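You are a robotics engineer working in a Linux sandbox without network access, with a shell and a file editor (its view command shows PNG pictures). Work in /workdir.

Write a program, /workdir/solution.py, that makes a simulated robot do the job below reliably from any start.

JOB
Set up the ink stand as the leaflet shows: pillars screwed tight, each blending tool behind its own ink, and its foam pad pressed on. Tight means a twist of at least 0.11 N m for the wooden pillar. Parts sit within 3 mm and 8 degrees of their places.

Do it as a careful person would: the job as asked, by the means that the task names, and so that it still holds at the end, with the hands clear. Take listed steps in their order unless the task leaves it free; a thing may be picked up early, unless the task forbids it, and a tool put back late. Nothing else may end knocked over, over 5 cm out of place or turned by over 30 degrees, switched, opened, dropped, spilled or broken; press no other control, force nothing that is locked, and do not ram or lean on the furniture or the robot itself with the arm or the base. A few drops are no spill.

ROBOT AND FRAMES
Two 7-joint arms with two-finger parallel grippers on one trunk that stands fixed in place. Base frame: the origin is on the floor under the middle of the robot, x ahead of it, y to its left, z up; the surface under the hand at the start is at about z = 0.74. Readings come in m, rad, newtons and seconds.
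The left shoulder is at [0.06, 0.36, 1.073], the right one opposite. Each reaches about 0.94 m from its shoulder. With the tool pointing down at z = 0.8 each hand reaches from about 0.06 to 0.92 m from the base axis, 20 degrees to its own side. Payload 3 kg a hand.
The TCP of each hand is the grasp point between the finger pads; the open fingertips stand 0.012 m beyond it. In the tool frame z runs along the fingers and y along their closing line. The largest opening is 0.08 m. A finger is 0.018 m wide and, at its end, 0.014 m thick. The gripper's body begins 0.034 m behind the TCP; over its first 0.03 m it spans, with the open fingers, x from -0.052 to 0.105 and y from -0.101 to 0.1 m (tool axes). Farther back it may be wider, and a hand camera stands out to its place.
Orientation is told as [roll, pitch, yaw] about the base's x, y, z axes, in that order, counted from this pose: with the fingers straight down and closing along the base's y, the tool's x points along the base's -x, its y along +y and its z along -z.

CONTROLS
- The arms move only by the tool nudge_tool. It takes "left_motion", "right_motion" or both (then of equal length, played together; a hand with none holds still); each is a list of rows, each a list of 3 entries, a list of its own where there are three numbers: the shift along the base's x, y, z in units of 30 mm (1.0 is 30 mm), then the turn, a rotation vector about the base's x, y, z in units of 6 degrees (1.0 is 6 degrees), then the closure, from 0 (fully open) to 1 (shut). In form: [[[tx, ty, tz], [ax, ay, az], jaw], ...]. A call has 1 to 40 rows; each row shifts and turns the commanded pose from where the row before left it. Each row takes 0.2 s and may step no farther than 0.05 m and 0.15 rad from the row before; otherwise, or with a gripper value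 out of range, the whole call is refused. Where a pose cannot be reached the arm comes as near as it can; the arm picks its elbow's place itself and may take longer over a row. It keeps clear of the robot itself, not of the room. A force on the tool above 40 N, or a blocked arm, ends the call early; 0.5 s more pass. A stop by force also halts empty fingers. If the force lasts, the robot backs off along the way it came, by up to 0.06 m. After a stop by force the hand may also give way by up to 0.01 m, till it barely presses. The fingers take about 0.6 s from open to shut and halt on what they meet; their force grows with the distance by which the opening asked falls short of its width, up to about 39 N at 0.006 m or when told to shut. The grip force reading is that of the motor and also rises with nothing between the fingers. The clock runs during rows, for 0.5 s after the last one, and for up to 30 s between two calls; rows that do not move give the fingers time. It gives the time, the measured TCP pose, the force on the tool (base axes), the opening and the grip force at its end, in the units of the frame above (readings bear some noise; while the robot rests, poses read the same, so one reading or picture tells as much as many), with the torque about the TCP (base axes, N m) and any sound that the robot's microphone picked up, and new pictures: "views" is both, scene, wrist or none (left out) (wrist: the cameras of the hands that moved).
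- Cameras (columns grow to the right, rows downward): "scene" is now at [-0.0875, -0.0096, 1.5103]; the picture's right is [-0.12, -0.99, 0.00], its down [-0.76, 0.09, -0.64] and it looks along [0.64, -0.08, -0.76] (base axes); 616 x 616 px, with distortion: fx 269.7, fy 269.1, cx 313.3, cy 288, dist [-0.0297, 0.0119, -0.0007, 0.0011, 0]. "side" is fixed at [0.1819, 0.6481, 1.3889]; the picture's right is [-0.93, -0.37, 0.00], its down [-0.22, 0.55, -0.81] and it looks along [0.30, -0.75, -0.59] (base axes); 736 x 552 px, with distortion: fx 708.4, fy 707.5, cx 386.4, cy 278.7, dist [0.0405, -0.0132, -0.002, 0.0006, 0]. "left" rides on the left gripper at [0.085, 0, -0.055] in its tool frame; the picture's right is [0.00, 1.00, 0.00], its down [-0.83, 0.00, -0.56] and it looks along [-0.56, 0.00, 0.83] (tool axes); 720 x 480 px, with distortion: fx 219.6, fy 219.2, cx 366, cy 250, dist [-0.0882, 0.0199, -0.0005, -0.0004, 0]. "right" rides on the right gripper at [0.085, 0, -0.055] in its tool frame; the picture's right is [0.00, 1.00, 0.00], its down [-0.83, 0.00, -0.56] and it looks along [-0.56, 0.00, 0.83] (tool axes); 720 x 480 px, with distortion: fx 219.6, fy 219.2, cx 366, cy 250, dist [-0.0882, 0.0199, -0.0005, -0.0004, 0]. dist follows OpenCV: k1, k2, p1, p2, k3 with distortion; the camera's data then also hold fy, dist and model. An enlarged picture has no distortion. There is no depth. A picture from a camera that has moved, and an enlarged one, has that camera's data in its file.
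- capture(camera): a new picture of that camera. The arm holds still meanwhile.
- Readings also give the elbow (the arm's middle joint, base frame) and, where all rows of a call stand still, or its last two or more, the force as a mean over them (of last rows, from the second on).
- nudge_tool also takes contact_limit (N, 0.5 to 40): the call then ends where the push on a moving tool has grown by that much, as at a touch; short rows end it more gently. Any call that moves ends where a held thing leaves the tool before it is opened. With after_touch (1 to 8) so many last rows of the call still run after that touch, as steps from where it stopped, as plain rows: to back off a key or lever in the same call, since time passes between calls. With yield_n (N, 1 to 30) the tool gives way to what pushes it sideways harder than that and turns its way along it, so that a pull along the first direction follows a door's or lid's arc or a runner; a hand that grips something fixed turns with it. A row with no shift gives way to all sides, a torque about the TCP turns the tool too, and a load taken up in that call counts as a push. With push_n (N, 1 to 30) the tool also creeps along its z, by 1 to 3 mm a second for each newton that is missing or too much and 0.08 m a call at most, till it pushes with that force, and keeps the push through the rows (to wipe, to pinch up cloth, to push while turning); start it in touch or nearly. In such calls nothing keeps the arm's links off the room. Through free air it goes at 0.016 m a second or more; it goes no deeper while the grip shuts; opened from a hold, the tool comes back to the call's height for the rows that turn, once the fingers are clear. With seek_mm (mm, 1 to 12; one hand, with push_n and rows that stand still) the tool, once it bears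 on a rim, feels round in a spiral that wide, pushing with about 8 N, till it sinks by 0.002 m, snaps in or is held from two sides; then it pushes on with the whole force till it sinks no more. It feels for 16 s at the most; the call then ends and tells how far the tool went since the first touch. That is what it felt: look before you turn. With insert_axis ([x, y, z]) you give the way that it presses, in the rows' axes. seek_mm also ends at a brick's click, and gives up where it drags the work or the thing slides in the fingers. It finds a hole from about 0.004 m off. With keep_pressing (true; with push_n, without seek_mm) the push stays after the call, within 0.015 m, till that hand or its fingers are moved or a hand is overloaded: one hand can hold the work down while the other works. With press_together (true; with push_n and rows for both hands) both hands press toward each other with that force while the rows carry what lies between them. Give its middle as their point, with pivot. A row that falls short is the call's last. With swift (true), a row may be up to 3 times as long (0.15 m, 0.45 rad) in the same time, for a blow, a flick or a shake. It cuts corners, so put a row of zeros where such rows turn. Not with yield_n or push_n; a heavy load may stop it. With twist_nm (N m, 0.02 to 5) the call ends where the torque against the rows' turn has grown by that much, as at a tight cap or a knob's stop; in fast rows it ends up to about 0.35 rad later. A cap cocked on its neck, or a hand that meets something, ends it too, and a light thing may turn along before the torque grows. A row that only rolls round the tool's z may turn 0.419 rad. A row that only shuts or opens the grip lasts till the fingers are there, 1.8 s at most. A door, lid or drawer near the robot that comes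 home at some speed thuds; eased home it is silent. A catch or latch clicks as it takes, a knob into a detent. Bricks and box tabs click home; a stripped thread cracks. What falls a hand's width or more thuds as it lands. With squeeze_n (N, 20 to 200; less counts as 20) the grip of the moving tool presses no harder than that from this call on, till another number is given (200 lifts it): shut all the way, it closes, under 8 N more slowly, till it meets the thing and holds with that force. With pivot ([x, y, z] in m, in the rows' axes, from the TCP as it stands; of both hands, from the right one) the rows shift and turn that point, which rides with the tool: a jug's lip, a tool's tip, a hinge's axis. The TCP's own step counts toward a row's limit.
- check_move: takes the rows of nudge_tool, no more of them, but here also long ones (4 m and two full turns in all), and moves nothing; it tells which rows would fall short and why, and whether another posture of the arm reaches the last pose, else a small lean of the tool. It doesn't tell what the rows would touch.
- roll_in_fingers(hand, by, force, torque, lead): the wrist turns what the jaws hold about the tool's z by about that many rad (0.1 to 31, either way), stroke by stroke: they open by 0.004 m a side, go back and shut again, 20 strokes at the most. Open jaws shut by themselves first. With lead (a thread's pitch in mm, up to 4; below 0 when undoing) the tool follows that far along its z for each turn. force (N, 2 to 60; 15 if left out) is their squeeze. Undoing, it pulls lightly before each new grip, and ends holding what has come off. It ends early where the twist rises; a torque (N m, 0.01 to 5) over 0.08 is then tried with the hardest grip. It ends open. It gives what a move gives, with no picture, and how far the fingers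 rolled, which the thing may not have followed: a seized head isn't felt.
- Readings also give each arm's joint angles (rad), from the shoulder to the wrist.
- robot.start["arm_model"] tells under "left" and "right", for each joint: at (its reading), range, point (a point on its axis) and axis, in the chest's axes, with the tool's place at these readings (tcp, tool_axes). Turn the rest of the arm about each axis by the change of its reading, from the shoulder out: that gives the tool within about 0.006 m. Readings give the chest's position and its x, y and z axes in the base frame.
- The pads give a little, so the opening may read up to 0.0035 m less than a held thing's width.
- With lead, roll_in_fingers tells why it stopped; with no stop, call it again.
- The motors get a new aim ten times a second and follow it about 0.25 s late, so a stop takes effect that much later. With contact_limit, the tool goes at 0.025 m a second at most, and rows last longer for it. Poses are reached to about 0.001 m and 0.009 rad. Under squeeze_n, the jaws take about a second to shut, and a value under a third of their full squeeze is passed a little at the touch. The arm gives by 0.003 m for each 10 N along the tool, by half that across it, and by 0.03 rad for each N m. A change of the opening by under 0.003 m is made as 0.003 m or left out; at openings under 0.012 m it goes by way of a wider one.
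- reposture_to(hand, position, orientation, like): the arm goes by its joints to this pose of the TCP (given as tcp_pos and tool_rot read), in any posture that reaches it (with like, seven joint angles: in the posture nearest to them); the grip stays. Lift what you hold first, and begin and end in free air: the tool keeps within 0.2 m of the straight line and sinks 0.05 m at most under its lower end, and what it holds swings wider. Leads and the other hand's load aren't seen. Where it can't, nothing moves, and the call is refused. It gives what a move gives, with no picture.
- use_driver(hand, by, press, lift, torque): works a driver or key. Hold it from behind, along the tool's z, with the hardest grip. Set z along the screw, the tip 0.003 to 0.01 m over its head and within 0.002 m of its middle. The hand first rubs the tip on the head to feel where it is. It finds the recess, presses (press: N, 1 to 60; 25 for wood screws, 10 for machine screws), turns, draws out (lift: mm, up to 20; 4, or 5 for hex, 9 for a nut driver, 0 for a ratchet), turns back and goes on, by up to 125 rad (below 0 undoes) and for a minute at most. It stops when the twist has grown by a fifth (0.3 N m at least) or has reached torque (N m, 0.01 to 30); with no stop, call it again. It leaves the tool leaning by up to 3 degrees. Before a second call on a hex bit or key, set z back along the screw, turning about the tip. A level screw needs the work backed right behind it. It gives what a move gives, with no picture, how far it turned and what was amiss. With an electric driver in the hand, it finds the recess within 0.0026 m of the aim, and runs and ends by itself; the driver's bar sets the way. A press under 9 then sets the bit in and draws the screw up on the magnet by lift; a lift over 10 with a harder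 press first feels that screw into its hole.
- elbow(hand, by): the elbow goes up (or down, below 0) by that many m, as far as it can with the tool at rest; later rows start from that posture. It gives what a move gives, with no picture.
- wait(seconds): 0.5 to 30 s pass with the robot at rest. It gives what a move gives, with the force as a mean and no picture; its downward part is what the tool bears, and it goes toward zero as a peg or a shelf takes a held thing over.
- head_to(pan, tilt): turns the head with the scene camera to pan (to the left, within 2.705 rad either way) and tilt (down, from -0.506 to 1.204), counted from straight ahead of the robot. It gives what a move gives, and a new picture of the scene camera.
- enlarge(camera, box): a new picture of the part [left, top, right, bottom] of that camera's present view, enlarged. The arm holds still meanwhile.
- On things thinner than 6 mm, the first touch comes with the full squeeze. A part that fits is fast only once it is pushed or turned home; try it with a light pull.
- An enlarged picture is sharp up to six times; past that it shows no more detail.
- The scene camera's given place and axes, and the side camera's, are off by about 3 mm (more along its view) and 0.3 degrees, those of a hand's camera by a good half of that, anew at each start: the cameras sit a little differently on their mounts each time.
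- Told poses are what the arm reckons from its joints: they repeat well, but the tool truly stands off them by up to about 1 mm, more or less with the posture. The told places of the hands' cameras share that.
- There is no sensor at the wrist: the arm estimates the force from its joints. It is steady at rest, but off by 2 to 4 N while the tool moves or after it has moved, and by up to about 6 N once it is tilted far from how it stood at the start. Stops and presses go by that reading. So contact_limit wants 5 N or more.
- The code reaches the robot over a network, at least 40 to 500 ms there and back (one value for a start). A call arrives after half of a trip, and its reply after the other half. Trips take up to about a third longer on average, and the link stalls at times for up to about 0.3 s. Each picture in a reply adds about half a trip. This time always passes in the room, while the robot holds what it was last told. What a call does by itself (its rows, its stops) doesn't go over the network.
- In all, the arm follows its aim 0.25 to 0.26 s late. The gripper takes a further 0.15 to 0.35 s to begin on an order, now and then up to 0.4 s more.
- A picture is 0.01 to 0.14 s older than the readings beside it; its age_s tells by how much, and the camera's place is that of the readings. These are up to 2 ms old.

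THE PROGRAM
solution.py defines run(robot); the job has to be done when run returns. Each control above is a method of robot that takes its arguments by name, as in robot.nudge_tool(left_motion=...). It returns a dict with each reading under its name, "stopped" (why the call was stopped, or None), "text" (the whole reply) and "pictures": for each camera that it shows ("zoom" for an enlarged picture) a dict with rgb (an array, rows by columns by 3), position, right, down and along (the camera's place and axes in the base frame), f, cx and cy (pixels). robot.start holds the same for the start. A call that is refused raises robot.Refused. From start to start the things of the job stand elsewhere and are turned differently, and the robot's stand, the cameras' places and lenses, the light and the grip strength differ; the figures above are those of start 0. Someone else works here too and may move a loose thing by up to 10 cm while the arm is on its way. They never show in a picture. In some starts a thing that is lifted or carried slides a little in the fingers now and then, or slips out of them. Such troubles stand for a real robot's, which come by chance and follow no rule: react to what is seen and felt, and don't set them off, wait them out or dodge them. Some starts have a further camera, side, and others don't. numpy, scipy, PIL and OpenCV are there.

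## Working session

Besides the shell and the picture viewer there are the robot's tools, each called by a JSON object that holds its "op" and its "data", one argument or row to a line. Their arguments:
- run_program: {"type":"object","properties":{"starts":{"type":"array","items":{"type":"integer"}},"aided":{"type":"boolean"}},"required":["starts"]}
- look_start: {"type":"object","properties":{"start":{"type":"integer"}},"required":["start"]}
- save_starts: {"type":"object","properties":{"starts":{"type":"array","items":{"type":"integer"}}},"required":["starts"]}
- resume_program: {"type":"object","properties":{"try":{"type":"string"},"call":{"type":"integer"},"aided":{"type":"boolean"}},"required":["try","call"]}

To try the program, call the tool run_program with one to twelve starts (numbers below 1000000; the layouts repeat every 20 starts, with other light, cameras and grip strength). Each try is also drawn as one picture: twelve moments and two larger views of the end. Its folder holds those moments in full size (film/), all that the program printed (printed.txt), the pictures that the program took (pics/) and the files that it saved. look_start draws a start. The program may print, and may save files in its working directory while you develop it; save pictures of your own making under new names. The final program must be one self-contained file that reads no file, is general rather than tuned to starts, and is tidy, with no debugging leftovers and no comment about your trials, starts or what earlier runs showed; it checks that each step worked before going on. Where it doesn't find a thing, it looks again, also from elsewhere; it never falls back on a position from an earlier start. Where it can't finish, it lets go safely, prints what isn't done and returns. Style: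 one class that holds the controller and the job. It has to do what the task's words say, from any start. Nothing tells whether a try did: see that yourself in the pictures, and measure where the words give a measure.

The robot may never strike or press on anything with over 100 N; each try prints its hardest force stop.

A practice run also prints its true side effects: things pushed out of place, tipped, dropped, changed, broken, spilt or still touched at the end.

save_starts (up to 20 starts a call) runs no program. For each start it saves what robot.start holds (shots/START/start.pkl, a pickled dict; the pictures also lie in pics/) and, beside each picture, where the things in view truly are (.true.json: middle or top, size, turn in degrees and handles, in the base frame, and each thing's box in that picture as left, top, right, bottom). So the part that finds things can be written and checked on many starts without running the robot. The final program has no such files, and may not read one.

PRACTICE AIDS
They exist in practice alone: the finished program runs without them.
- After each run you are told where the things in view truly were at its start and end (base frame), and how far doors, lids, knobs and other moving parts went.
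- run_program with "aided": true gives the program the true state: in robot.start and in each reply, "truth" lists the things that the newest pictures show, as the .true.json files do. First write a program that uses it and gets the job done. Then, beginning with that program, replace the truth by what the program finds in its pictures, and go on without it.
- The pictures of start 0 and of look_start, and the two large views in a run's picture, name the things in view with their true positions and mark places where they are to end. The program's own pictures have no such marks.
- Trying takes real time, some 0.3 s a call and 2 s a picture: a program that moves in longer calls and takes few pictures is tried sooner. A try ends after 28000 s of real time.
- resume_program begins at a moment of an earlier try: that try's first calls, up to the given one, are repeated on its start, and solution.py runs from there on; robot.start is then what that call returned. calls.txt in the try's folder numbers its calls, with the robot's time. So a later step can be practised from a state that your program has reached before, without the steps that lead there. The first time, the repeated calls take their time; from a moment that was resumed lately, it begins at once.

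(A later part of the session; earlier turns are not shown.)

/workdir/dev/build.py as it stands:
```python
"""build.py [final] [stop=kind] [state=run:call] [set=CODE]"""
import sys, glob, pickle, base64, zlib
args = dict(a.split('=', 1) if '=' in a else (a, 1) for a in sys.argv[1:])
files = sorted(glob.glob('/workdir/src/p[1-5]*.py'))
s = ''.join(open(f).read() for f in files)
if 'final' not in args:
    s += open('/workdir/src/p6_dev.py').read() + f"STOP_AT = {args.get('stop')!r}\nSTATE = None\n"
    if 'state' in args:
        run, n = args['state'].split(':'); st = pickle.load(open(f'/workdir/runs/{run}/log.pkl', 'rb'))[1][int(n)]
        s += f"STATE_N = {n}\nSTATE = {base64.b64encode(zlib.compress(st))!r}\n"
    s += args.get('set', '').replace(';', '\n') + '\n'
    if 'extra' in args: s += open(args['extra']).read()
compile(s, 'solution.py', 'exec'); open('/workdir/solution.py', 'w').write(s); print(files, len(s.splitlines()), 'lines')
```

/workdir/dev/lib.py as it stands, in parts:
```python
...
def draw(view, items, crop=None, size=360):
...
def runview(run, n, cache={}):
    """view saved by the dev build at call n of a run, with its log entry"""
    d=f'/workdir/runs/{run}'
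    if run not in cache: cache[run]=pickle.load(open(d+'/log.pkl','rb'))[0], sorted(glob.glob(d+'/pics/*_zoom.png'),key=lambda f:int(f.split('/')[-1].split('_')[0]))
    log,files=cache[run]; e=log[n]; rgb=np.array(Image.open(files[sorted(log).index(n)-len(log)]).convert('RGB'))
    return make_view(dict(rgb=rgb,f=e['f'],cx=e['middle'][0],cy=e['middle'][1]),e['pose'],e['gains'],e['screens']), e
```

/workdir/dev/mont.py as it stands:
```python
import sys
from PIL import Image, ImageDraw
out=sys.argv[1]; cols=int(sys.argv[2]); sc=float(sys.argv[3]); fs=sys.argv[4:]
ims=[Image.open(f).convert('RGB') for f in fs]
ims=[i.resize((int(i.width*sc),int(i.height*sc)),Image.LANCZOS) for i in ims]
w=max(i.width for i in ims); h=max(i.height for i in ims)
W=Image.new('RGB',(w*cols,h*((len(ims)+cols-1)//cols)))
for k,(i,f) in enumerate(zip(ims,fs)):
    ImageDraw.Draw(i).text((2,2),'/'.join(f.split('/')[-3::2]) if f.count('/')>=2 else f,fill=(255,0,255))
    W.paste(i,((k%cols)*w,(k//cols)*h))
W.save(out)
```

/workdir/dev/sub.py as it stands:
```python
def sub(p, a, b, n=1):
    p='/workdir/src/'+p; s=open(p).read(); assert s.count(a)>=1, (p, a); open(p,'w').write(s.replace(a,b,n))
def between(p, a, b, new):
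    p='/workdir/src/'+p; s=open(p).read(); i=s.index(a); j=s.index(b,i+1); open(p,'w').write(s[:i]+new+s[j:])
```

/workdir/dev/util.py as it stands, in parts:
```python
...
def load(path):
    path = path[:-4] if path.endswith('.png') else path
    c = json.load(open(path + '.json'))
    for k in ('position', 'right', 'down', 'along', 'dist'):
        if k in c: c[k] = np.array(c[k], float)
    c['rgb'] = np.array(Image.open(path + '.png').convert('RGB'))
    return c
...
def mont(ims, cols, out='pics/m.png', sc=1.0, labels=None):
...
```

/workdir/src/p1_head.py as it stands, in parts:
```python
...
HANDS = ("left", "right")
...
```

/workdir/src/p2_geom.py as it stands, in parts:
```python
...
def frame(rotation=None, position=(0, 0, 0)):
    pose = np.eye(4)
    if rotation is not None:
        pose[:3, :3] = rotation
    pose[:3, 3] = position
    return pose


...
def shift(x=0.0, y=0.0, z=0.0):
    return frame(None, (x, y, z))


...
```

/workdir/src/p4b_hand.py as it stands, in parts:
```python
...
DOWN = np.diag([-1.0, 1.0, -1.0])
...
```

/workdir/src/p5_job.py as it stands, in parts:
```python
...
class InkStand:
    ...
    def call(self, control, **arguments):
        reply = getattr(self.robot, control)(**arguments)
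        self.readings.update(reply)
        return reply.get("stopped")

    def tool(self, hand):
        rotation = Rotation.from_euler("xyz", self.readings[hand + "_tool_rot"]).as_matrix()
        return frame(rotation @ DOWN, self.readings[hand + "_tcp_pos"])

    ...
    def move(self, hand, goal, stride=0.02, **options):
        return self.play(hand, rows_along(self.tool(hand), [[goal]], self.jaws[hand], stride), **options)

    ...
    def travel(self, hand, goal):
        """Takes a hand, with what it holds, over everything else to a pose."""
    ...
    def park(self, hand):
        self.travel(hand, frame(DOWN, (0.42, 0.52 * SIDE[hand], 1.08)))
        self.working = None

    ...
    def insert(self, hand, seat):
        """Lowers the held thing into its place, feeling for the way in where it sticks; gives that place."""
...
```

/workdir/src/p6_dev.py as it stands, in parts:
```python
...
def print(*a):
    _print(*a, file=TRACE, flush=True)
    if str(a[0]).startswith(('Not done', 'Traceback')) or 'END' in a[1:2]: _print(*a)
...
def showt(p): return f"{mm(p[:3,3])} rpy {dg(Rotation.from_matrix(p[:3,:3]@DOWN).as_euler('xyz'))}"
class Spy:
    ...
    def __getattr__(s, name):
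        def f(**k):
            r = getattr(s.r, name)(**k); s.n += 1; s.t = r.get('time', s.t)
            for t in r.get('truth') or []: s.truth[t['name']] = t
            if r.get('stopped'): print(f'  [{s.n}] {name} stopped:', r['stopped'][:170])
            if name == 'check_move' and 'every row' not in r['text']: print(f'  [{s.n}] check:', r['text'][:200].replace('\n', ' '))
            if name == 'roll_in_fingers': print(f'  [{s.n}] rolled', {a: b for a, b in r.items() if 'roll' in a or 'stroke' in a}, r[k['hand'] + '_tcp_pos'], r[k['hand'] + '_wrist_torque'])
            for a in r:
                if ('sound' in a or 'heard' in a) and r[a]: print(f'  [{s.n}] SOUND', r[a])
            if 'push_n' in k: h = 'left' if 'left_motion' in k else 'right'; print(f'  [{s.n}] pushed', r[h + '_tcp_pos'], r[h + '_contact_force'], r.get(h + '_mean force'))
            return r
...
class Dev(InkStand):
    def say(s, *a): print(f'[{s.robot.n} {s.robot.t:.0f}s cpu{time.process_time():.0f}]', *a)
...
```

{"op": "run_program", "data": {
  "starts": [0,5,8,16],
  "aided": true
}}

```text
start 0: the program ran to its end; ended at 1281 s after 741 calls; force stops 0; side effects: none; picture: runs/012_start0/film.png
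truly, at the start (base frame, m): five hole rail middle [0.655, -0.08, 0.764], turned -90.0 degrees; brown ink cube middle [0.38, -0.335, 0.755], turned -170.0 degrees; brown blending tool middle [0.59, 0.175, 0.793], turned -90.0 degrees; brown foam pad middle [0.505, 0.19, 0.755], turned -90.0 degrees; blue ink cube middle [0.38, -0.217, 0.755], turned -93.0 degrees; blue blending tool middle [0.65, 0.15, 0.793], turned -90.0 degrees; blue foam pad middle [0.435, 0.22, 0.755], turned -90.0 degrees; green ink cube middle [0.567, -0.396, 0.76], turned -127.0 degrees; green blending tool middle [0.65, 0.2, 0.793], turned -90.0 degrees; green foam pad middle [0.505, 0.25, 0.755], turned -90.0 degrees; red ink cube middle [0.443, -0.263, 0.76], turned -93.0 degrees; red blending tool middle [0.59, 0.225, 0.793], turned -90.0 degrees; red foam pad middle [0.435, 0.16, 0.755], turned -90.0 degrees; yellow ink cube middle [0.399, -0.445, 0.76], turned -79.0 degrees; yellow blending tool middle [0.65, 0.25, 0.793], turned -90.0 degrees; yellow foam pad middle [0.525, 0.118, 0.755], turned 101.0 degrees
truly, at the end (base frame, m): five hole rail middle [0.556, -0.081, 0.838], turned -90.0 degrees; brown ink cube middle [0.494, 0.007, 0.771], turned 0.0 degrees; brown blending tool middle [0.556, 0.006, 0.824], turned -87.0 degrees; brown foam pad middle [0.556, 0.007, 0.863], turned -135.0 degrees; blue ink cube middle [0.494, -0.037, 0.771], turned 90.0 degrees; blue blending tool middle [0.556, -0.038, 0.824], turned -90.0 degrees; blue foam pad middle [0.556, -0.038, 0.863], turned -90.0 degrees; green ink cube middle [0.493, -0.081, 0.771], turned -180.0 degrees; green blending tool middle [0.555, -0.081, 0.824], turned -90.0 degrees; green foam pad middle [0.556,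 -0.082, 0.863], turned -109.0 degrees; red ink cube middle [0.493, -0.125, 0.771], turned -90.0 degrees; red blending tool middle [0.555, -0.125, 0.824], turned -91.0 degrees; red foam pad middle [0.555, -0.125, 0.863], turned -90.0 degrees; yellow ink cube middle [0.494, -0.168, 0.771], turned 180.0 degrees; yellow blending tool middle [0.556, -0.17, 0.824], turned -89.0 degrees; yellow foam pad middle [0.556, -0.167, 0.863], turned -2.0 degrees
Not done: 1 of 5 cubes are not in place.
[741 1281s cpu139] END ['cube']

start 5: the program ran to its end; ended at 1072 s after 611 calls; force stops 0; side effects: none; picture: runs/012_start5/film.png
truly, at the start (base frame, m): five hole rail middle [0.705, -0.08, 0.764], turned -90.0 degrees; brown ink cube middle [0.56, -0.423, 0.76], turned -173.0 degrees; brown blending tool middle [0.64, 0.175, 0.793], turned -90.0 degrees; brown foam pad middle [0.555, 0.19, 0.755], turned -90.0 degrees; blue ink cube middle [0.638, -0.459, 0.757], turned 52.0 degrees; blue blending tool middle [0.7, 0.15, 0.793], turned -90.0 degrees; blue foam pad middle [0.485, 0.22, 0.755], turned -90.0 degrees; green ink cube middle [0.477, -0.189, 0.76], turned -15.0 degrees; green blending tool middle [0.7, 0.2, 0.793], turned -90.0 degrees; green foam pad middle [0.539, 0.247, 0.755], turned -76.0 degrees; red ink cube middle [0.66, -0.356, 0.76], turned 117.0 degrees; red blending tool middle [0.64, 0.225, 0.793], turned -90.0 degrees; red foam pad middle [0.485, 0.16, 0.755], turned -90.0 degrees; yellow ink cube middle [0.491, -0.441, 0.76], turned -71.0 degrees; yellow blending tool middle [0.7, 0.25, 0.793], turned -90.0 degrees; yellow foam pad middle [0.555, 0.13, 0.755], turned -90.0 degrees
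truly, at the end (base frame, m): five hole rail middle [0.605, -0.081, 0.838], turned -90.0 degrees; brown ink cube middle [0.544, 0.008, 0.771], turned -180.0 degrees; brown blending tool middle [0.605, 0.008, 0.824], turned -89.0 degrees; brown foam pad middle [0.606, 0.008, 0.863], turned -135.0 degrees; blue ink cube middle [0.543, -0.037, 0.771], turned 1.0 degrees; blue blending tool middle [0.605, -0.037, 0.824], turned -90.0 degrees; blue foam pad middle [0.605, -0.037, 0.863], turned -90.0 degrees; green ink cube middle [0.544, -0.08, 0.771], turned 0.0 degrees; green blending tool middle [0.604, -0.081, 0.824], turned -90.0 degrees; green foam pad middle [0.605, -0.081, 0.863], turned -75.0 degrees; red ink cube middle [0.544, -0.125, 0.771], turned 90.0 degrees; red blending tool middle [0.604, -0.125, 0.824], turned -91.0 degrees; red foam pad middle [0.606, -0.126, 0.863], turned -84.0 degrees; yellow ink cube middle [0.543, -0.169, 0.771], turned -90.0 degrees; yellow blending tool middle [0.604, -0.168, 0.824], turned -106.0 degrees; yellow foam pad middle [0.604, -0.168, 0.863], turned -150.0 degrees
Not done: 1 of 5 cubes are not in place.
[611 1072s cpu99] END ['cube']

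start 8: the program ran to its end; ended at 1247 s after 607 calls; force stops 0; side effects: none; picture: runs/012_start8/film.png
truly, at the start (base frame, m): five hole rail middle [0.555, -0.03, 0.764], turned -90.0 degrees; brown ink cube middle [0.489, -0.332, 0.76], turned -178.0 degrees; brown blending tool middle [0.49, 0.225, 0.793], turned -90.0 degrees; brown foam pad middle [0.405, 0.24, 0.755], turned -90.0 degrees; blue ink cube middle [0.313, -0.149, 0.76], turned -15.0 degrees; blue blending tool middle [0.55, 0.2, 0.793], turned -90.0 degrees; blue foam pad middle [0.349, 0.265, 0.755], turned -45.0 degrees; green ink cube middle [0.344, -0.372, 0.76], turned -90.0 degrees; green blending tool middle [0.55, 0.25, 0.793], turned -90.0 degrees; green foam pad middle [0.405, 0.3, 0.755], turned -90.0 degrees; red ink cube middle [0.566, -0.347, 0.76], turned 166.0 degrees; red blending tool middle [0.49, 0.275, 0.793], turned -90.0 degrees; red foam pad middle [0.335, 0.21, 0.755], turned -90.0 degrees; yellow ink cube middle [0.294, -0.413, 0.755], turned -116.0 degrees; yellow blending tool middle [0.55, 0.3, 0.793], turned -90.0 degrees; yellow foam pad middle [0.405, 0.18, 0.755], turned -90.0 degrees
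truly, at the end (base frame, m): five hole rail middle [0.454, -0.03, 0.838], turned -90.0 degrees; brown ink cube middle [0.393, 0.058, 0.771], turned -180.0 degrees; brown blending tool middle [0.454, 0.058, 0.824], turned -88.0 degrees; brown foam pad middle [0.454, 0.059, 0.863], turned -136.0 degrees; blue ink cube middle [0.392, 0.014, 0.771], turned -91.0 degrees; blue blending tool middle [0.454, 0.014, 0.824], turned -90.0 degrees; blue foam pad middle [0.453, 0.015, 0.863], turned -70.0 degrees; green ink cube middle [0.393, -0.03, 0.771], turned -180.0 degrees; green blending tool middle [0.454, -0.031, 0.824], turned -90.0 degrees; green foam pad middle [0.454, -0.03, 0.863], turned -135.0 degrees; red ink cube middle [0.393, -0.073, 0.771], turned 180.0 degrees; red blending tool middle [0.454, -0.074, 0.824], turned -91.0 degrees; red foam pad middle [0.454, -0.075, 0.863], turned -90.0 degrees; yellow ink cube middle [0.393, -0.118, 0.771], turned 90.0 degrees; yellow blending tool middle [0.453, -0.117, 0.824], turned -91.0 degrees; yellow foam pad middle [0.405, 0.18, 0.755], turned -90.0 degrees
Not done: 1 of 5 pads are not in place.
[607 1247s cpu143] END ['pad']

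start 16: the program ran to its end; ended at 1369 s after 670 calls; force stops 0; side effects: none; picture: runs/012_start16/film.png
truly, at the start (base frame, m): five hole rail middle [0.555, -0.08, 0.764], turned -90.0 degrees; brown ink cube middle [0.315, -0.008, 0.76], turned 134.0 degrees; brown blending tool middle [0.49, 0.175, 0.793], turned -90.0 degrees; brown foam pad middle [0.405, 0.19, 0.755], turned -90.0 degrees; blue ink cube middle [0.332, -0.198, 0.76], turned 16.0 degrees; blue blending tool middle [0.55, 0.15, 0.793], turned -90.0 degrees; blue foam pad middle [0.334, 0.21, 0.755], turned -52.0 degrees; green ink cube middle [0.352, -0.44, 0.76], turned -127.0 degrees; green blending tool middle [0.55, 0.2, 0.793], turned -90.0 degrees; green foam pad middle [0.405, 0.25, 0.755], turned -90.0 degrees; red ink cube middle [0.282, -0.273, 0.756], turned -141.0 degrees; red blending tool middle [0.49, 0.225, 0.793], turned -90.0 degrees; red foam pad middle [0.335, 0.16, 0.755], turned -90.0 degrees; yellow ink cube middle [0.287, -0.062, 0.757], turned -114.0 degrees; yellow blending tool middle [0.55, 0.25, 0.793], turned -90.0 degrees; yellow foam pad middle [0.405, 0.13, 0.755], turned -90.0 degrees
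truly, at the end (base frame, m): five hole rail middle [0.454, -0.081, 0.838], turned -90.0 degrees; brown ink cube middle [0.393, 0.008, 0.771], turned 90.0 degrees; brown blending tool middle [0.454, 0.008, 0.824], turned -90.0 degrees; brown foam pad middle [0.454, 0.007, 0.863], turned -135.0 degrees; blue ink cube middle [0.393, -0.036, 0.771], turned 0.0 degrees; blue blending tool middle [0.454, -0.037, 0.824], turned -89.0 degrees; blue foam pad middle [0.454, -0.037, 0.863], turned -53.0 degrees; green ink cube middle [0.392, -0.081, 0.771], turned 180.0 degrees; green blending tool middle [0.454, -0.081, 0.824], turned -91.0 degrees; green foam pad middle [0.455, -0.081, 0.863], turned -105.0 degrees; red ink cube middle [0.392, -0.125, 0.771], turned 0.0 degrees; red blending tool middle [0.454, -0.125, 0.824], turned -90.0 degrees; red foam pad middle [0.453, -0.125, 0.863], turned -90.0 degrees; yellow ink cube middle [0.393, -0.168, 0.771], turned 90.0 degrees; yellow blending tool middle [0.454, -0.169, 0.824], turned -90.0 degrees; yellow foam pad middle [0.454, -0.169, 0.863], turned -135.0 degrees
Not done: 1 of 5 cubes are not in place.
[670 1369s cpu130] END ['cube']
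```

```bash
cd /workdir; cat > dev/brief.sh <<'E'
#!/bin/bash
# brief.sh RUNPREFIX [max lines] : the notable lines of each trace
for d in /workdir/runs/$1*; do echo "== $(basename $d)"; grep -E "Setback|NOT IN|RESUME|reviewed|SOUND|Error|stopped|check:|None|Note" $d/trace.txt | grep -v "changed by as much\|torque asked\|^     \|inspect \(pillar\|rail\)" | sed 's/; the commanded.*//; s/ cpu[0-9]*//' | cut -c1-150 | head -${2:-12}; done
E
chmod +x dev/brief.sh; dev/brief.sh 012 9
```

```text
== 012_start0
[77 243s] plan pillar 1 None
Setback: no pillar can be found and gripped
[493 925s] NOT IN PLACE pad [-1.3, -4.3, -3.6] 1.3
[493 925s] RESUME pad 4
[498 929s] NOT IN PLACE pad [-0.6, -3.8, -1.8] 2.7
[524 956s] NOT IN PLACE pad [1.6, -0.3, 2.3] 7.1
[524 956s] RESUME pad 4
[529 960s] NOT IN PLACE pad [2.4, -1.1, 2.8] 7.4
[552 985s] NOT IN PLACE pad [1.2, -1.8, -1.0] 2.9
== 012_start16
[472 964s] reviewed [(0.88, 0.3), (0.23, 1.7), (0.7, 1.1), (0.32, 1.2), (0.89, 1.3), (0.94, 1.5), (0.93, 0.6), (0.94, 1.1), (0.94, 0.5), (0.94, 0.8)]
Setback: a part has left its place
[486 988s] plan cube None None
[486 988s] RESUME cube 3
[491 1000s] plan cube None None
Setback: no cube can be found and gripped
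[505 1023s] plan cube None None
Setback: no cube can be found and gripped
[519 1052s] plan cube None None
== 012_start5
[418 768s] NOT IN PLACE pad [0.1, -0.1, 0.2] 15.8
[418 768s] RESUME pad 0
[423 772s] NOT IN PLACE pad [-0.2, 0.3, 1.2] 14.1
[506 873s] reviewed [(0.93, 1.2), (0.02, 1.7), (0.9, 0.6), (0.88, 0.9), (0.1, 1.5), (0.95, 1.1), (0.96, 0.6), (0.96, 0.7), (0.95, 0.4), (0.95, 0.3)]
Setback: a part has left its place
[520 896s] plan cube None None
[520 896s] RESUME cube 3
[525 907s] plan cube None None
Setback: no cube can be found and gripped
== 012_start8
Setback: the pillar is not where it was
  [104] nudge_tool stopped: stopped in row 17 (right hand): the arm was blocked
Setback: stopped in row 17 (right hand): the arm was blocked
  [107] nudge_tool stopped: stopped in row 2 (right hand): the arm was blocked
  [108] nudge_tool stopped: stopped in row 2 (right hand): the arm was blocked
  [191] check: right hand would fall short: row 5 (row 5: joint 4 at its end (1 is at the shoulder); short by 0.036 m and 0.122 rad; another posture o
Setback: the pad does not sit well in the fingers
[439 962s] plan pad None None
[466 1008s] plan pad None None
```

```bash
cd /workdir && cat > dev/tr.sh <<'E'
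#!/bin/bash
# tr.sh RUN from to [width] : trace lines of these calls
awk -v a=$2 -v b=$3 '{ if (match($0,/^ *\[[0-9]+/)) { s=substr($0,RSTART,RLENGTH); gsub(/[ \[]/,"",s); n=s+0 } if (n>=a && n<=b) print }' /workdir/runs/$1/trace.txt | grep -v "settled\|changed by as much" | sed 's/; the commanded.*//; s/ cpu[0-9]*//; s/, / /g' | cut -c1-${4:-170}
E
chmod +x dev/tr.sh; dev/tr.sh 012_start0 54 95 | grep -v "^     \(cube\|tool\|pad\|rail\)"; echo; dev/tr.sh 012_start8 35 126 | grep -v "^     \(cube\|tool\|pad\|rail\)"
```

```text
[54 115s] plan pillar 0 right cost 2.6 final True open 0.036 pick [544.4 -139.8 826.2] rpy [0.0 0.0 90.0] place [555.4 48.3 825.9] rpy [0.0 -0.0 90.0]
[56 119s] inspect pillar 0.98 None [544.2 -138.9 801.0] tilt 0.3 yaw 89.7 
[58 119s] plan pillar 0 right cost 2.4 final True open 0.036 pick [544.2 -138.9 825.5] rpy [0.0 0.0 90.0] place [555.4 48.3 825.9] rpy [0.0 -0.0 90.0]
[64 129s] held pillar [0.94 0.94] open 0.0239 change [-0.3 0.1 0.0] [-0.1 1.8 0.0] 
[64 129s] seat shift [-0.3 0.3 0.1 0.1 0.0 0.2] q 0.98
[71 137s] release at [554.7 49.5 805.6] tilt 0.1 yaw 90.4 [0.2 1.1 -1.0] [0.176 0.695 0.545 1.852 -0.497 0.71 -0.585]
  [74] rolled {'fingers rolled': 18.85 'strokes': 7} [0.5551 0.0471 0.8274] [0.17 -0.07 0.05]
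  [75] roll_in_fingers stopped: the twist at the wrist rose to the torque asked for
  [75] rolled {'fingers rolled': 5.445 'strokes': 4} [0.5551 0.0479 0.8272] [-0.01 -0.01 0.09]
[77 243s] inspect pillar 0.95 None [556.3 47.5 801.4] tilt 0.3 yaw 90.0 
[77 243s] IN PLACE pillar [1.2 -1.2 -0.1] 0.3
[77 243s] ADVANCE pillar
[77 243s] plan pillar 1 None
Setback: no pillar can be found and gripped
[91 267s] survey [94.3 278.9 44.0]
     pillar 0.96 None [661.2 -448.4 761.7] tilt 90.5 yaw 51.5 
[91 267s] ADVANCE pillar
[94 300s] plan pillar 1 right cost 4.3 final False open 0.036 pick [649.6 -463.6 766.3] rpy [-0.0 -14.5 52.6] place [605.7 -315.5 802.4] rpy [0.0 76.0 75.0]

[35 66s] survey [94.7 278.4 43.9]
     pillar 0.91 None [559.0 -232.9 761.9] tilt 90.5 yaw -11.9 
[35 66s] ADVANCE pillar
[37 66s] plan pillar 0 right cost 3.3 final False open 0.036 pick [540.3 -228.7 766.6] rpy [0.0 -14.5 -12.6] place [448.0 -66.5 820.4] rpy [-0.0 76.0 45.0]
[39 101s] inspect pillar 0.0 None [560.6 -232.0 759.4] tilt 88.0 yaw -12.0 
Setback: the pillar is not where it was
[53 125s] survey [94.6 278.2 43.9]
     pillar 0.91 None [487.4 -246.9 762.3] tilt 89.9 yaw -179.6 
     pillar 0.86 None [543.8 -484.0 751.8] tilt 93.1 yaw -18.6 
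[53 125s] ADVANCE pillar
[56 157s] plan pillar 0 right cost 3.6 final False open 0.036 pick [468.4 -247.1 766.7] rpy [0.0 -13.9 0.6] place [448.0 -66.5 820.4] rpy [-0.0 76.0 45.0]
[58 164s] inspect pillar 0.88 None [489.0 -247.1 761.4] tilt 91.4 yaw 0.8 
[60 164s] plan pillar 0 right cost 2.9 final False open 0.036 pick [469.8 -247.4 766.8] rpy [-0.0 -15.4 1.0] place [448.0 -66.5 820.4] rpy [-0.0 76.0 45.0]
[66 178s] held pillar [0.98 0.98] open 0.0227 change [0.4 -0.0 -1.1] [0.0 1.1 0.1] 
[68 181s] release at [444.7 -69.4 801.0] tilt 0.2 yaw -135.2 [-5.1 6.1 6.1] [-2.007 -1.234 2.464 1.185 0.284 2.199 -0.433]
[70 185s] ADVANCE pillar
[72 185s] plan pillar 0 right cost 2.5 final True open 0.036 pick [444.7 -69.4 825.5] rpy [0.0 0.0 60.0] place [454.9 98.5 825.8] rpy [-0.0 -0.0 60.0]
[74 189s] inspect pillar 0.98 None [445.3 -68.5 800.3] tilt 0.3 yaw -135.2 
[76 189s] plan pillar 0 right cost 2.2 final True open 0.036 pick [445.3 -68.5 825.3] rpy [0.0 0.0 60.0] place [454.9 98.5 825.8] rpy [-0.0 -0.0 60.0]
[82 200s] held pillar [0.9 0.9] open 0.0237 change [-1.1 -0.1 0.1] [0.2 2.1 -0.0] 
[82 200s] seat shift [-0.5 0.3 -0.1 -0.0 0.0 -0.3] q 0.98
[87 207s] release at [455.9 99.9 804.5] tilt 0.2 yaw -135.1 [1.3 1.7 8.2] [-1.59 -0.67 2.44 2.0 0.696 0.675 -0.639]
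  [90] rolled {'fingers rolled': 18.326 'strokes': 7} [0.4544 0.0971 0.8227] [-0.02 -0.04 -0.05]
  [91] roll_in_fingers stopped: the twist at the wrist rose to the torque asked for
  [91] rolled {'fingers rolled': 6.353 'strokes': 5} [0.4543 0.0973 0.8219] [-0.08 -0.03 -0.06]
[93 322s] inspect pillar 0.93 None [455.2 99.0 801.1] tilt 0.1 yaw -135.0 
[93 322s] IN PLACE pillar [0.8 0.3 -0.1] 0.1
[93 322s] ADVANCE pillar
[95 322s] plan pillar 1 right cost 3.4 final False open 0.036 pick [525.8 -477.1 757.2] rpy [0.0 -17.1 -21.0] place [509.2 -270.7 802.4] rpy [0.0 76.0 -15.0]
[97 328s] inspect pillar 0.93 None [543.4 -483.8 752.9] tilt 89.8 yaw 126.9 
[99 328s] plan pillar 1 right cost 2.9 final False open 0.036 pick [525.6 -476.8 757.3] rpy [0.0 -13.8 -21.6] place [509.2 -270.7 802.4] rpy [0.0 76.0 -15.0]
  [104] nudge_tool stopped: stopped in row 17 (right hand): the arm was blocked
Setback: stopped in row 17 (right hand): the arm was blocked
[106 341s] held pillar [0.92 0.92] open 0.0227 change [-1.0 -0.0 0.8] [0.0 -0.2 0.2] 
  [107] nudge_tool stopped: stopped in row 2 (right hand): the arm was blocked
  [108] nudge_tool stopped: stopped in row 2 (right hand): the arm was blocked
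[123 369s] survey [93.8 278.1 43.9]
     pillar 0.92 None [507.2 -270.7 783.0] tilt 0.2 yaw 0.0 
[123 369s] ADVANCE pillar
[126 402s] plan pillar 1 right cost 2.9 final True open 0.036 pick [507.2 -270.7 807.5] rpy [0.0 0.0 0.0] place [454.9 -157.5 825.8] rpy [-0.0 -0.0 0.0]
```

```bash
cd /workdir && cat > /tmp/t.py <<'E'
import sys; sys.path.insert(0,'/workdir/dev')
from lib import *
v,e=runview('012_start8',106); print(e['fixtures']['leaflet'], e['tool'])
ims=[np.array(Image.open(f).convert('RGB')) for f in sorted(glob.glob('/workdir/runs/012_start8/film/*'))[4:8]]; print(sorted(glob.glob('/workdir/runs/012_start8/film/*'))[4:8])
ims.append(draw(v,[])); v,e=runview('012_start8',6); ims.append(draw(v,[]))
mont(ims,3,sc=.6)
E
OMP_NUM_THREADS=1 python /tmp/t.py
```

```text
[[ 0.4994 -0.0236 -0.8661  0.7098]
 [ 0.012   0.9997 -0.0203 -0.0474]
 [ 0.8663 -0.0002  0.4995  0.8713]
 [ 0.      0.      0.      1.    ]] [[-0.2594  0.2417 -0.935   0.5098]
 [ 0.0729  0.9703  0.2306 -0.2735]
 [ 0.963  -0.0084 -0.2693  0.8497]
 [ 0.      0.      0.      1.    ]]
['/workdir/runs/012_start8/film/04_157s.png', '/workdir/runs/012_start8/film/05_200s.png', '/workdir/runs/012_start8/film/06_402s.png', '/workdir/runs/012_start8/film/07_563s.png']
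```

View /workdir/pics/m.png

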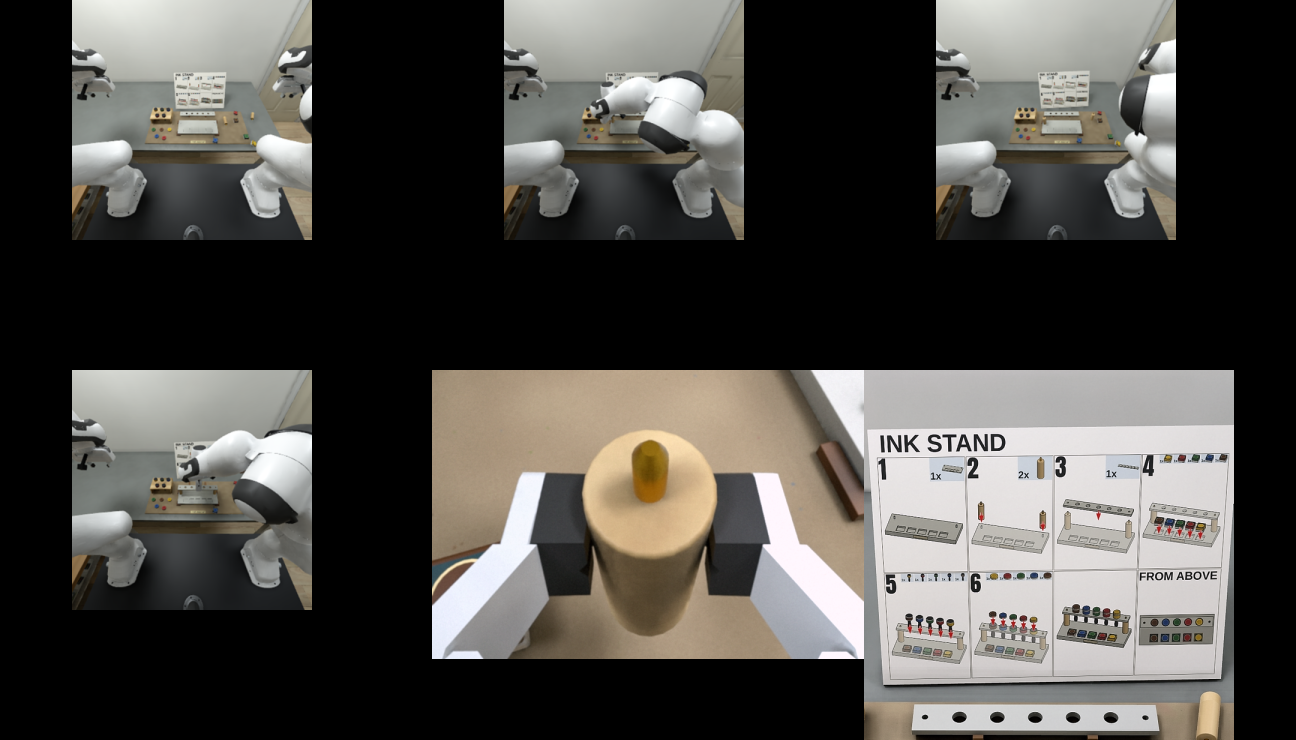

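```bash
cd /workdir && PYTHONPATH=dev python - <<'E'
from sub import *
sub('p6_dev.py',"""r['stopped'][:170])""","""r['stopped'][:170].split('; the comm')[0], *([r.get(h + x) for h in HANDS if h + '_motion' in k for x in ('_tcp_pos', '_joint angles', '_contact_force')] if 'as much as' not in r['stopped'] else []))""")
E
cat > /tmp/x2.py <<'E'
def test(s):
    h = 'right'; s.readings.update(s.robot.r.start); s.jaws[h] = 1.0
    def st(): s.say(showt(s.tool(h)), s.readings['right_joint angles'], s.readings['right_elbow'], s.readings['right_contact_force'], s.readings['right_wrist_torque'])
    st(); s.things = [t for t in s.things if t.kind != 'pillar' or t.seat is not None]
    goal = frame(Rotation.from_euler('xyz', [0, 76, -15], degrees=True).as_matrix() @ DOWN, (.5092, -.2707, .8144))
    try: s.travel(h, goal)
    except Setback: pass
    st(); s.call('head_to', pan=-.35, tilt=.75); s.robot.enlarge(camera='scene', box=[170, 130, 520, 480])
    try: s.robot.capture(camera='side')
    except Exception as e: print(e)
    s.move(h, shift(z=.1) @ s.tool(h)); st(); s.park(h); st()
    s.call('reposture_to', hand=h, position=s.readings['right_tcp_pos'], orientation=[0, 0, 0], like=[.4, -.3, 0, 2.4, 0, 1, .4]); st()
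Dev.run = test
E
python dev/build.py state=012_start8:93 extra=/tmp/x2.py >/dev/null; dev/tr.sh 012_start8 395 480 150 | head -40
```

```text
[396 897s] release at [453.1 -30.2 864.0] tilt 0.3 yaw -45.3 [-1.2 0.3 -1.6] [0.243 0.379 0.536 2.183 -0.312 0.672 0.206]
[399 900s] inspect pad 0.92 125 [453.2 -29.7 862.2] tilt 0.2 yaw -45.0 | green err [0.2 -0.7 -0.8] t0
[399 900s] IN PLACE pad [0.1 0.8 0.1] 0.2
  [403] pushed [0.454 -0.0304 0.8797] [-1.6 2.3 17.9] [-3.0 3.72 17.47]
[406 910s] inspect pad 0.92 125 [453.4 -30.1 862.2] tilt 0.9 yaw -45.0 | green err [0.4 -0.1 -0.8] t0
[406 910s] IN PLACE pad [0.3 0.3 0.1] 0.9
[406 910s] ADVANCE pad
[408 910s] plan pad 0 left cost 2.7 final True open 0.042 pick [404.7 239.4 764.8] rpy [0.0 0.0 0.0] place [454.8 58.5 873.4] rpy [0.0 -0.0 -15.0]
[410 915s] inspect pad 0.92 27 [405.6 240.0 754.6] tilt 0.6 yaw -0.0 | brown err [0.6 0.0 -0.4] t0
[412 915s] plan pad 0 left cost 2.7 final True open 0.042 pick [405.6 240.0 764.8] rpy [0.0 0.0 0.0] place [454.8 58.5 873.4] rpy [0.0 -0.0 -15.0]
[419 928s] held pad [0.24 0.28] open 0.0202 change [0.0 0.0 0.0] [-0.0 -0.0 0.0] | yellow err [0.6 60.0 -0.4] t0
Setback: the pad does not sit well in the fingers
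[421 930s] held pad [0.46 0.47] open 0.0202 change [0.1 -0.1 -0.1] [0.1 -1.0 -0.1] | brown err [0.9 -1.0 -0.7] t0
[423 934s] held pad [0.23 0.26] open 0.0202 change [0.0 0.0 0.0] [0.0 -0.0 0.0] | green err [1.9 88.0 15.3] t0
[439 962s] survey [94.4 277.6 43.9]
     pad 0.92 122 [453.2 -30.1 862.5] tilt 1.8 yaw 0.0 | green err [0.2 -0.1 -0.5] t0
     pad 0.9 220 [348.3 264.0 755.4] tilt 1.3 yaw 0.0 | blue err [-0.7 -1.0 0.4] t0
     pad 0.9 23 [562.9 130.8 755.8] tilt 1.5 yaw -0.0 | brown err [-1.1 -0.2 0.8] t0
     pad 0.88 0 [334.8 209.4 756.5] tilt 0.7 yaw -0.0 | red err [-0.2 -0.6 1.5] t0
[439 962s] ADVANCE pad
[439 962s] plan pad None None
[442 970s] plan pad 1 left cost 3.0 final True open 0.042 pick [348.3 264.0 764.8] rpy [0.0 0.0 -15.0] place [454.8 14.5 873.4] rpy [0.0 -0.0 -45.0]
[444 976s] inspect pad 0.88 218 [349.0 264.6 754.8] tilt 1.7 yaw 0.0 | blue err [-0.0 -0.4 -0.2] t0
[446 976s] plan pad 1 left cost 2.3 final True open 0.042 pick [349.0 264.6 764.8] rpy [0.0 0.0 -15.0] place [454.8 14.5 873.4] rpy [0.0 -0.0 -45.0]
[452 989s] held pad [0.77 0.77] open 0.0205 change [0.1 0.1 0.6] [-0.1 -2.3 -0.2] | blue err [0.8 -1.0 -1.8] t0
[452 989s] seat shift [-1.2 0.2 -0.0 -0.0 -0.0 -0.0] q 0.91
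[456 994s] release at [453.1 14.2 864.0] tilt 0.1 yaw -30.3 [-1.2 0.3 -0.3] [-0.202 0.428 0.909 2.264 -0.524 0.716 0.293]
[459 998s] inspect pad 0.91 219 [452.3 15.4 862.2] tilt 0.3 yaw -30.0 | blue err [0.3 -0.6 -0.8] t0
[459 998s] IN PLACE pad [-0.8 1.1 0.2] 0.3
  [463] pushed [0.4537 0.0146 0.88] [-2.8 1.3 18.6] [-3.42 1.84 17.68]
[466 1008s] inspect pad 0.93 220 [452.8 14.8 862.2] tilt 0.7 yaw -30.0 | blue err [-0.2 -0.2 -0.8] t0
[466 1008s] IN PLACE pad [-0.3 0.4 0.2] 0.7
[466 1008s] ADVANCE pad
[466 1008s] plan pad None None
[468 1008s] plan pad 0 left cost 4.5 final True open 0.042 pick [563.9 129.8 765.2] rpy [-0.0 10.0 -45.0] place [455.9 57.4 873.8] rpy [0.0 10.0 -45.0
[470 1013s] inspect pad 0.93 26 [563.9 130.9 754.6] tilt 0.5 yaw -0.0 | brown err [-0.1 -0.1 -0.4] t0
[472 1013s] plan pad 0 left cost 4.4 final True open 0.042 pick [564.9 129.8 765.2] rpy [-0.0 10.0 -45.0] place [455.9 57.4 873.8] rpy [0.0 10.0 -45.0
[478 1025s] held pad [0.53 0.53] open 0.0202 change [0.0 0.0 -0.1] [-0.1 -1.1 -0.1] | brown err [0.3 -1.2 -0.8] t0
[478 1025s] seat shift [-0.9 0.1 -0.0 -0.0 0.0 -0.0] q 0.86
```

{"op": "resume_program", "data": {
  "try": "012_start8",
  "call": 103
}}

```text
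start 8: the program ran to its end; ended at 353 s after 7 calls; force stops 0; side effects: ib pillar1 is still touched; picture: runs/013_start8/film.png
truly, at the start (base frame, m): five hole rail middle [0.555, -0.03, 0.764], turned -90.0 degrees; brown ink cube middle [0.489, -0.332, 0.76], turned -178.0 degrees; brown blending tool middle [0.49, 0.225, 0.793], turned -90.0 degrees; brown foam pad middle [0.405, 0.24, 0.755], turned -90.0 degrees; blue ink cube middle [0.313, -0.149, 0.76], turned -15.0 degrees; blue blending tool middle [0.55, 0.2, 0.793], turned -90.0 degrees; blue foam pad middle [0.349, 0.265, 0.755], turned -45.0 degrees; green ink cube middle [0.344, -0.372, 0.76], turned -90.0 degrees; green blending tool middle [0.55, 0.25, 0.793], turned -90.0 degrees; green foam pad middle [0.405, 0.3, 0.755], turned -90.0 degrees; red ink cube middle [0.566, -0.347, 0.76], turned 166.0 degrees; red blending tool middle [0.49, 0.275, 0.793], turned -90.0 degrees; red foam pad middle [0.335, 0.21, 0.755], turned -90.0 degrees; yellow ink cube middle [0.294, -0.413, 0.755], turned -116.0 degrees; yellow blending tool middle [0.55, 0.3, 0.793], turned -90.0 degrees; yellow foam pad middle [0.405, 0.18, 0.755], turned -90.0 degrees
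truly, at the end (base frame, m): five hole rail middle [0.555, -0.03, 0.764], turned -90.0 degrees; brown ink cube middle [0.489, -0.332, 0.76], turned -178.0 degrees; brown blending tool middle [0.49, 0.225, 0.793], turned -90.0 degrees; brown foam pad middle [0.405, 0.24, 0.755], turned -90.0 degrees; blue ink cube middle [0.313, -0.149, 0.76], turned -15.0 degrees; blue blending tool middle [0.55, 0.2, 0.793], turned -90.0 degrees; blue foam pad middle [0.349, 0.265, 0.755], turned -45.0 degrees; green ink cube middle [0.344, -0.372, 0.76], turned -90.0 degrees; green blending tool middle [0.55, 0.25, 0.793], turned -90.0 degrees; green foam pad middle [0.405, 0.3, 0.755], turned -90.0 degrees; red ink cube middle [0.566, -0.347, 0.76], turned 166.0 degrees; red blending tool middle [0.49, 0.275, 0.793], turned -90.0 degrees; red foam pad middle [0.335, 0.21, 0.755], turned -90.0 degrees; yellow ink cube middle [0.293, -0.413, 0.755], turned -115.0 degrees; yellow blending tool middle [0.55, 0.3, 0.793], turned -90.0 degrees; yellow foam pad middle [0.405, 0.18, 0.755], turned -90.0 degrees
[100 352s cpu1] END ['pillar', 'rail', 'cube', 'tool', 'pad']
```

```bash
cd /workdir && cut -c1-260 runs/013_start8/trace.txt; ls runs/013_start8/pics | tail -4; python dev/mont.py pics/m.png 2 0.9 $(ls runs/013_start8/pics/*.png | tail -2)
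```

```text
[93 0s cpu1] [525.7, -477.0, 782.9] rpy [0.3, -13.7, -21.6] [-2.093, -0.929, 2.068, 2.4, 1.674, 0.639, -0.944] [0.261, -0.156, 1.231] [0.5, 0.4, -2.4] [0.0, -0.09, -0.05]
[94 340s cpu1] [509.3, -270.8, 813.8] rpy [0.8, 75.9, -14.0] [-2.489, -1.227, 2.3, 1.401, 0.778, 2.281, -0.202] [0.349, -0.217, 1.1279] [-5.8, 3.4, 5.8] [-0.29, -0.73, -0.01]
[98 344s cpu1] [509.5, -271.0, 913.9] rpy [0.9, 75.9, -14.0] [-2.421, -1.068, 2.201, 1.471, 0.698, 2.395, -0.213] [0.3299, -0.2119, 1.183] [-4.8, 3.0, 4.5] [-0.18, -0.59, -0.04]
[99 349s cpu1] [419.6, -519.9, 1080.4] rpy [-0.1, 0.4, -0.5] [-1.33, -0.705, 0.801, 2.499, 0.511, 1.227, -0.845] [0.079, -0.19, 1.3509] [-0.1, 1.7, -0.6] [-0.18, -0.13, -0.12]
[100 352s cpu1] [419.7, -519.8, 1080.3] rpy [-0.2, -0.1, 0.1] [0.195, -0.571, -0.555, 2.522, -0.323, 1.136, -0.147] [-0.0411, -0.4241, 1.377] [0.4, 0.4, 0.4] [-0.05, 0.11, 0.18]
[100 352s cpu1] END ['pillar', 'rail', 'cube', 'tool', 'pad']
129_zoom.json
129_zoom.png
130_side.json
130_side.png
```

View /workdir/pics/m.png

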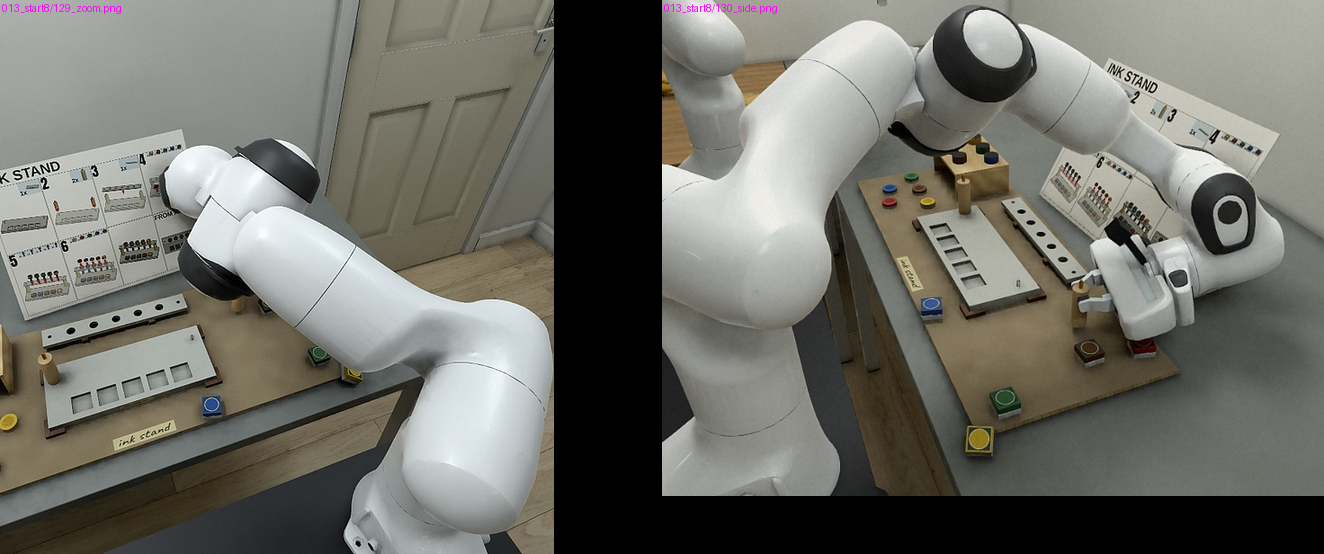

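```bash
cd /workdir && dev/tr.sh 012_start0 472 600 175 | grep -v "ADVANCE\|IN PLACE" | head -42; cat > /tmp/t.py <<'E'
import sys; sys.path.insert(0,'/workdir/dev')
from lib import *
ims=[];lab=[]
for run,n in [('012_start8',419),('012_start8',478),('012_start5',418),('012_start0',481),('012_start0',486),('012_start0',493),('012_start0',524),('012_start0',552)]:
    log=pickle.load(open(f'/workdir/runs/{run}/log.pkl','rb'))[0]; n=min(log,key=lambda k:abs(k-n))
    v,e=runview(run,n); ims.append(draw(v,[])); lab.append(f'{run}:{n}')
mont(ims,4,sc=.42,labels=lab)
E
OMP_NUM_THREADS=1 python /tmp/t.py
```

```text
[473 894s] plan pad 4 left cost 5.5 final True open 0.042 pick [524.9 118.0 766.2] rpy [0.0 -20.0 -15.0] place [555.0 -167.4 874.6] rpy [-0.0 -20.0 -105.0]
[475 899s] inspect pad 0.91 44 [525.4 118.3 755.9] tilt 0.2 yaw -0.0 | yellow err [0.4 0.3 0.9] t0
[477 899s] plan pad 4 left cost 5.4 final True open 0.042 pick [525.1 118.4 766.1] rpy [0.0 -20.0 -15.0] place [555.0 -167.4 874.6] rpy [-0.0 -20.0 -105.0]
[484 915s] held pad [0.45 0.93] open 0.0199 change [6.7 0.4 2.7] [-0.1 1.5 0.1] | yellow err [1.7 4.7 2.7] t1
[484 915s] seat shift [0.2 -0.6 0.1 0.0 -0.0 0.0] q 0.66
[490 922s] release at [555.5 -168.6 864.9] tilt 0.1 yaw -89.5 [2.8 0.8 7.8] [0.143 0.881 0.763 1.62 -0.353 0.672 -0.916]
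[493 925s] inspect pad 0.84 46 [553.9 -172.4 859.0] tilt 1.3 yaw -90.0 | yellow err [0.9 0.6 -4.0] t0
[493 925s] RESUME pad 4
[495 927s] inspect pad 0.86 44 [553.6 -172.5 859.5] tilt 1.9 yaw -90.0 | yellow err [0.6 0.5 -3.5] t0
[498 929s] inspect pad 0.86 44 [553.9 -172.3 860.8] tilt 2.7 yaw -90.0 | yellow err [0.9 0.7 -2.2] t0
[500 929s] plan pad 4 left cost 3.1 final True open 0.042 pick [553.9 -172.3 871.5] rpy [0.0 0.0 -105.0] place [554.9 -167.7 873.4] rpy [-0.0 0.0 -105.0]
[502 931s] inspect pad 0.83 45 [554.5 -171.9 860.7] tilt 3.6 yaw -89.9 | yellow err [1.5 1.1 -2.3] t0
[504 931s] plan pad 4 left cost 3.1 final True open 0.042 pick [554.5 -171.9 871.5] rpy [0.0 0.0 -105.0] place [554.9 -167.7 873.4] rpy [-0.0 0.0 -105.0]
[510 939s] held pad [0.66 0.66] open 0.0203 change [0.0 0.2 -0.1] [0.1 -4.2 0.2] | yellow err [0.9 2.2 -2.4] t0
[510 939s] seat shift [0.8 -0.4 0.0 -0.0 0.0 -0.0] q 0.98
[514 944s] release at [556.2 -168.1 863.6] tilt 0.1 yaw -90.3 [1.7 1.2 0.3] [0.44 0.876 0.539 1.37 -0.532 1.075 -0.74]
[517 947s] inspect pad 0.85 43 [556.2 -168.8 861.8] tilt 3.5 yaw -90.0 | yellow err [0.2 1.2 -1.2] t0
  [521] pushed [0.5565 -0.1691 0.8803] [-0.1 4.4 17.0] [-1.43 5.87 16.73]
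[524 956s] inspect pad 0.88 45 [557.4 -168.3 864.9] tilt 7.1 yaw -89.8 | yellow err [0.4 2.7 1.9] t0
[524 956s] RESUME pad 4
[526 958s] inspect pad 0.89 44 [557.3 -168.6 864.4] tilt 8.2 yaw -89.7 | yellow err [0.3 2.4 1.4] t0
[529 960s] inspect pad 0.87 45 [557.4 -168.7 865.4] tilt 7.4 yaw -89.7 | yellow err [0.4 2.3 2.4] t0
[531 960s] plan pad 4 left cost 3.1 final True open 0.042 pick [557.7 -167.6 874.3] rpy [0.0 -7.4 -103.1] place [554.9 -167.7 873.4] rpy [-0.0 0.0 -105.0]
[533 962s] inspect pad 0.86 43 [557.2 -168.7 864.0] tilt 9.0 yaw -89.7 | yellow err [0.2 2.3 1.0] t0
[535 962s] plan pad 4 left cost 3.1 final True open 0.042 pick [557.6 -167.4 873.7] rpy [0.0 -9.0 -106.1] place [554.9 -167.7 873.4] rpy [-0.0 0.0 -105.0]
[542 972s] held pad [0.64 0.87] open 0.0201 change [1.9 0.2 -2.4] [-0.1 10.8 0.0] | yellow err [1.7 3.5 4.1] t9
[542 972s] seat shift [0.8 -0.9 0.0 -0.0 0.0 0.0] q 0.98
[549 982s] release at [556.0 -168.5 865.4] tilt 0.1 yaw -60.1 [2.3 0.3 12.8] [0.386 0.771 0.496 1.607 -0.368 0.696 -0.34]
[552 985s] inspect pad 0.78 43 [557.1 -170.3 861.6] tilt 2.9 yaw -60.0 | yellow err [0.1 2.7 -1.4] t0
[552 985s] RESUME pad 4
[554 987s] inspect pad 0.78 43 [557.3 -171.6 860.4] tilt 3.0 yaw -60.0 | yellow err [0.3 1.4 -2.6] t0
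[557 989s] inspect pad 0.79 46 [556.6 -171.2 863.8] tilt 19.8 yaw -60.4 | yellow err [-0.4 1.8 0.8] t0
[559 989s] plan pad 4 left cost 3.4 final True open 0.042 pick [554.9 -168.6 875.6] rpy [-0.0 -19.8 -57.1] place [554.9 -167.7 873.4] rpy [-0.0 0.0 -60.0]
[561 992s] inspect pad 0.66 44 [556.9 -171.3 862.8] tilt 19.2 yaw -60.4 | yellow err [-0.1 1.7 -0.2] t0
[563 992s] plan pad 4 left cost 3.3 final True open 0.042 pick [555.3 -168.8 875.5] rpy [0.0 -19.2 -56.0] place [554.9 -167.7 873.4] rpy [-0.0 0.0 -60.0]
[569 1002s] held pad [0.56 0.74] open 0.0201 change [-2.4 0.1 0.3] [0.2 17.5 -0.0] | yellow err [0.6 -1.3 0.4] t19
[569 1002s] seat shift [1.7 0.1 0.0 0.0 0.0 0.0] q 0.88
[573 1009s] release at [556.9 -167.1 864.8] tilt 0.4 yaw -105.0 [3.3 0.6 0.5] [0.223 0.81 0.646 1.644 -0.29 0.661 -0.874]
[576 1012s] inspect pad 0.92 45 [557.1 -165.0 863.4] tilt 0.4 yaw -105.0 | yellow err [0.1 -0.0 0.4] t0
[576 1012s] RESUME pad 4
[578 1014s] inspect pad 0.91 46 [557.2 -165.4 863.1] tilt 0.6 yaw -105.0 | yellow err [0.2 -0.4 0.1] t0
[581 1016s] inspect pad 0.94 47 [557.0 -165.3 862.9] tilt 1.2 yaw -105.0 | yellow err [-0.0 -0.3 -0.1] t0
```

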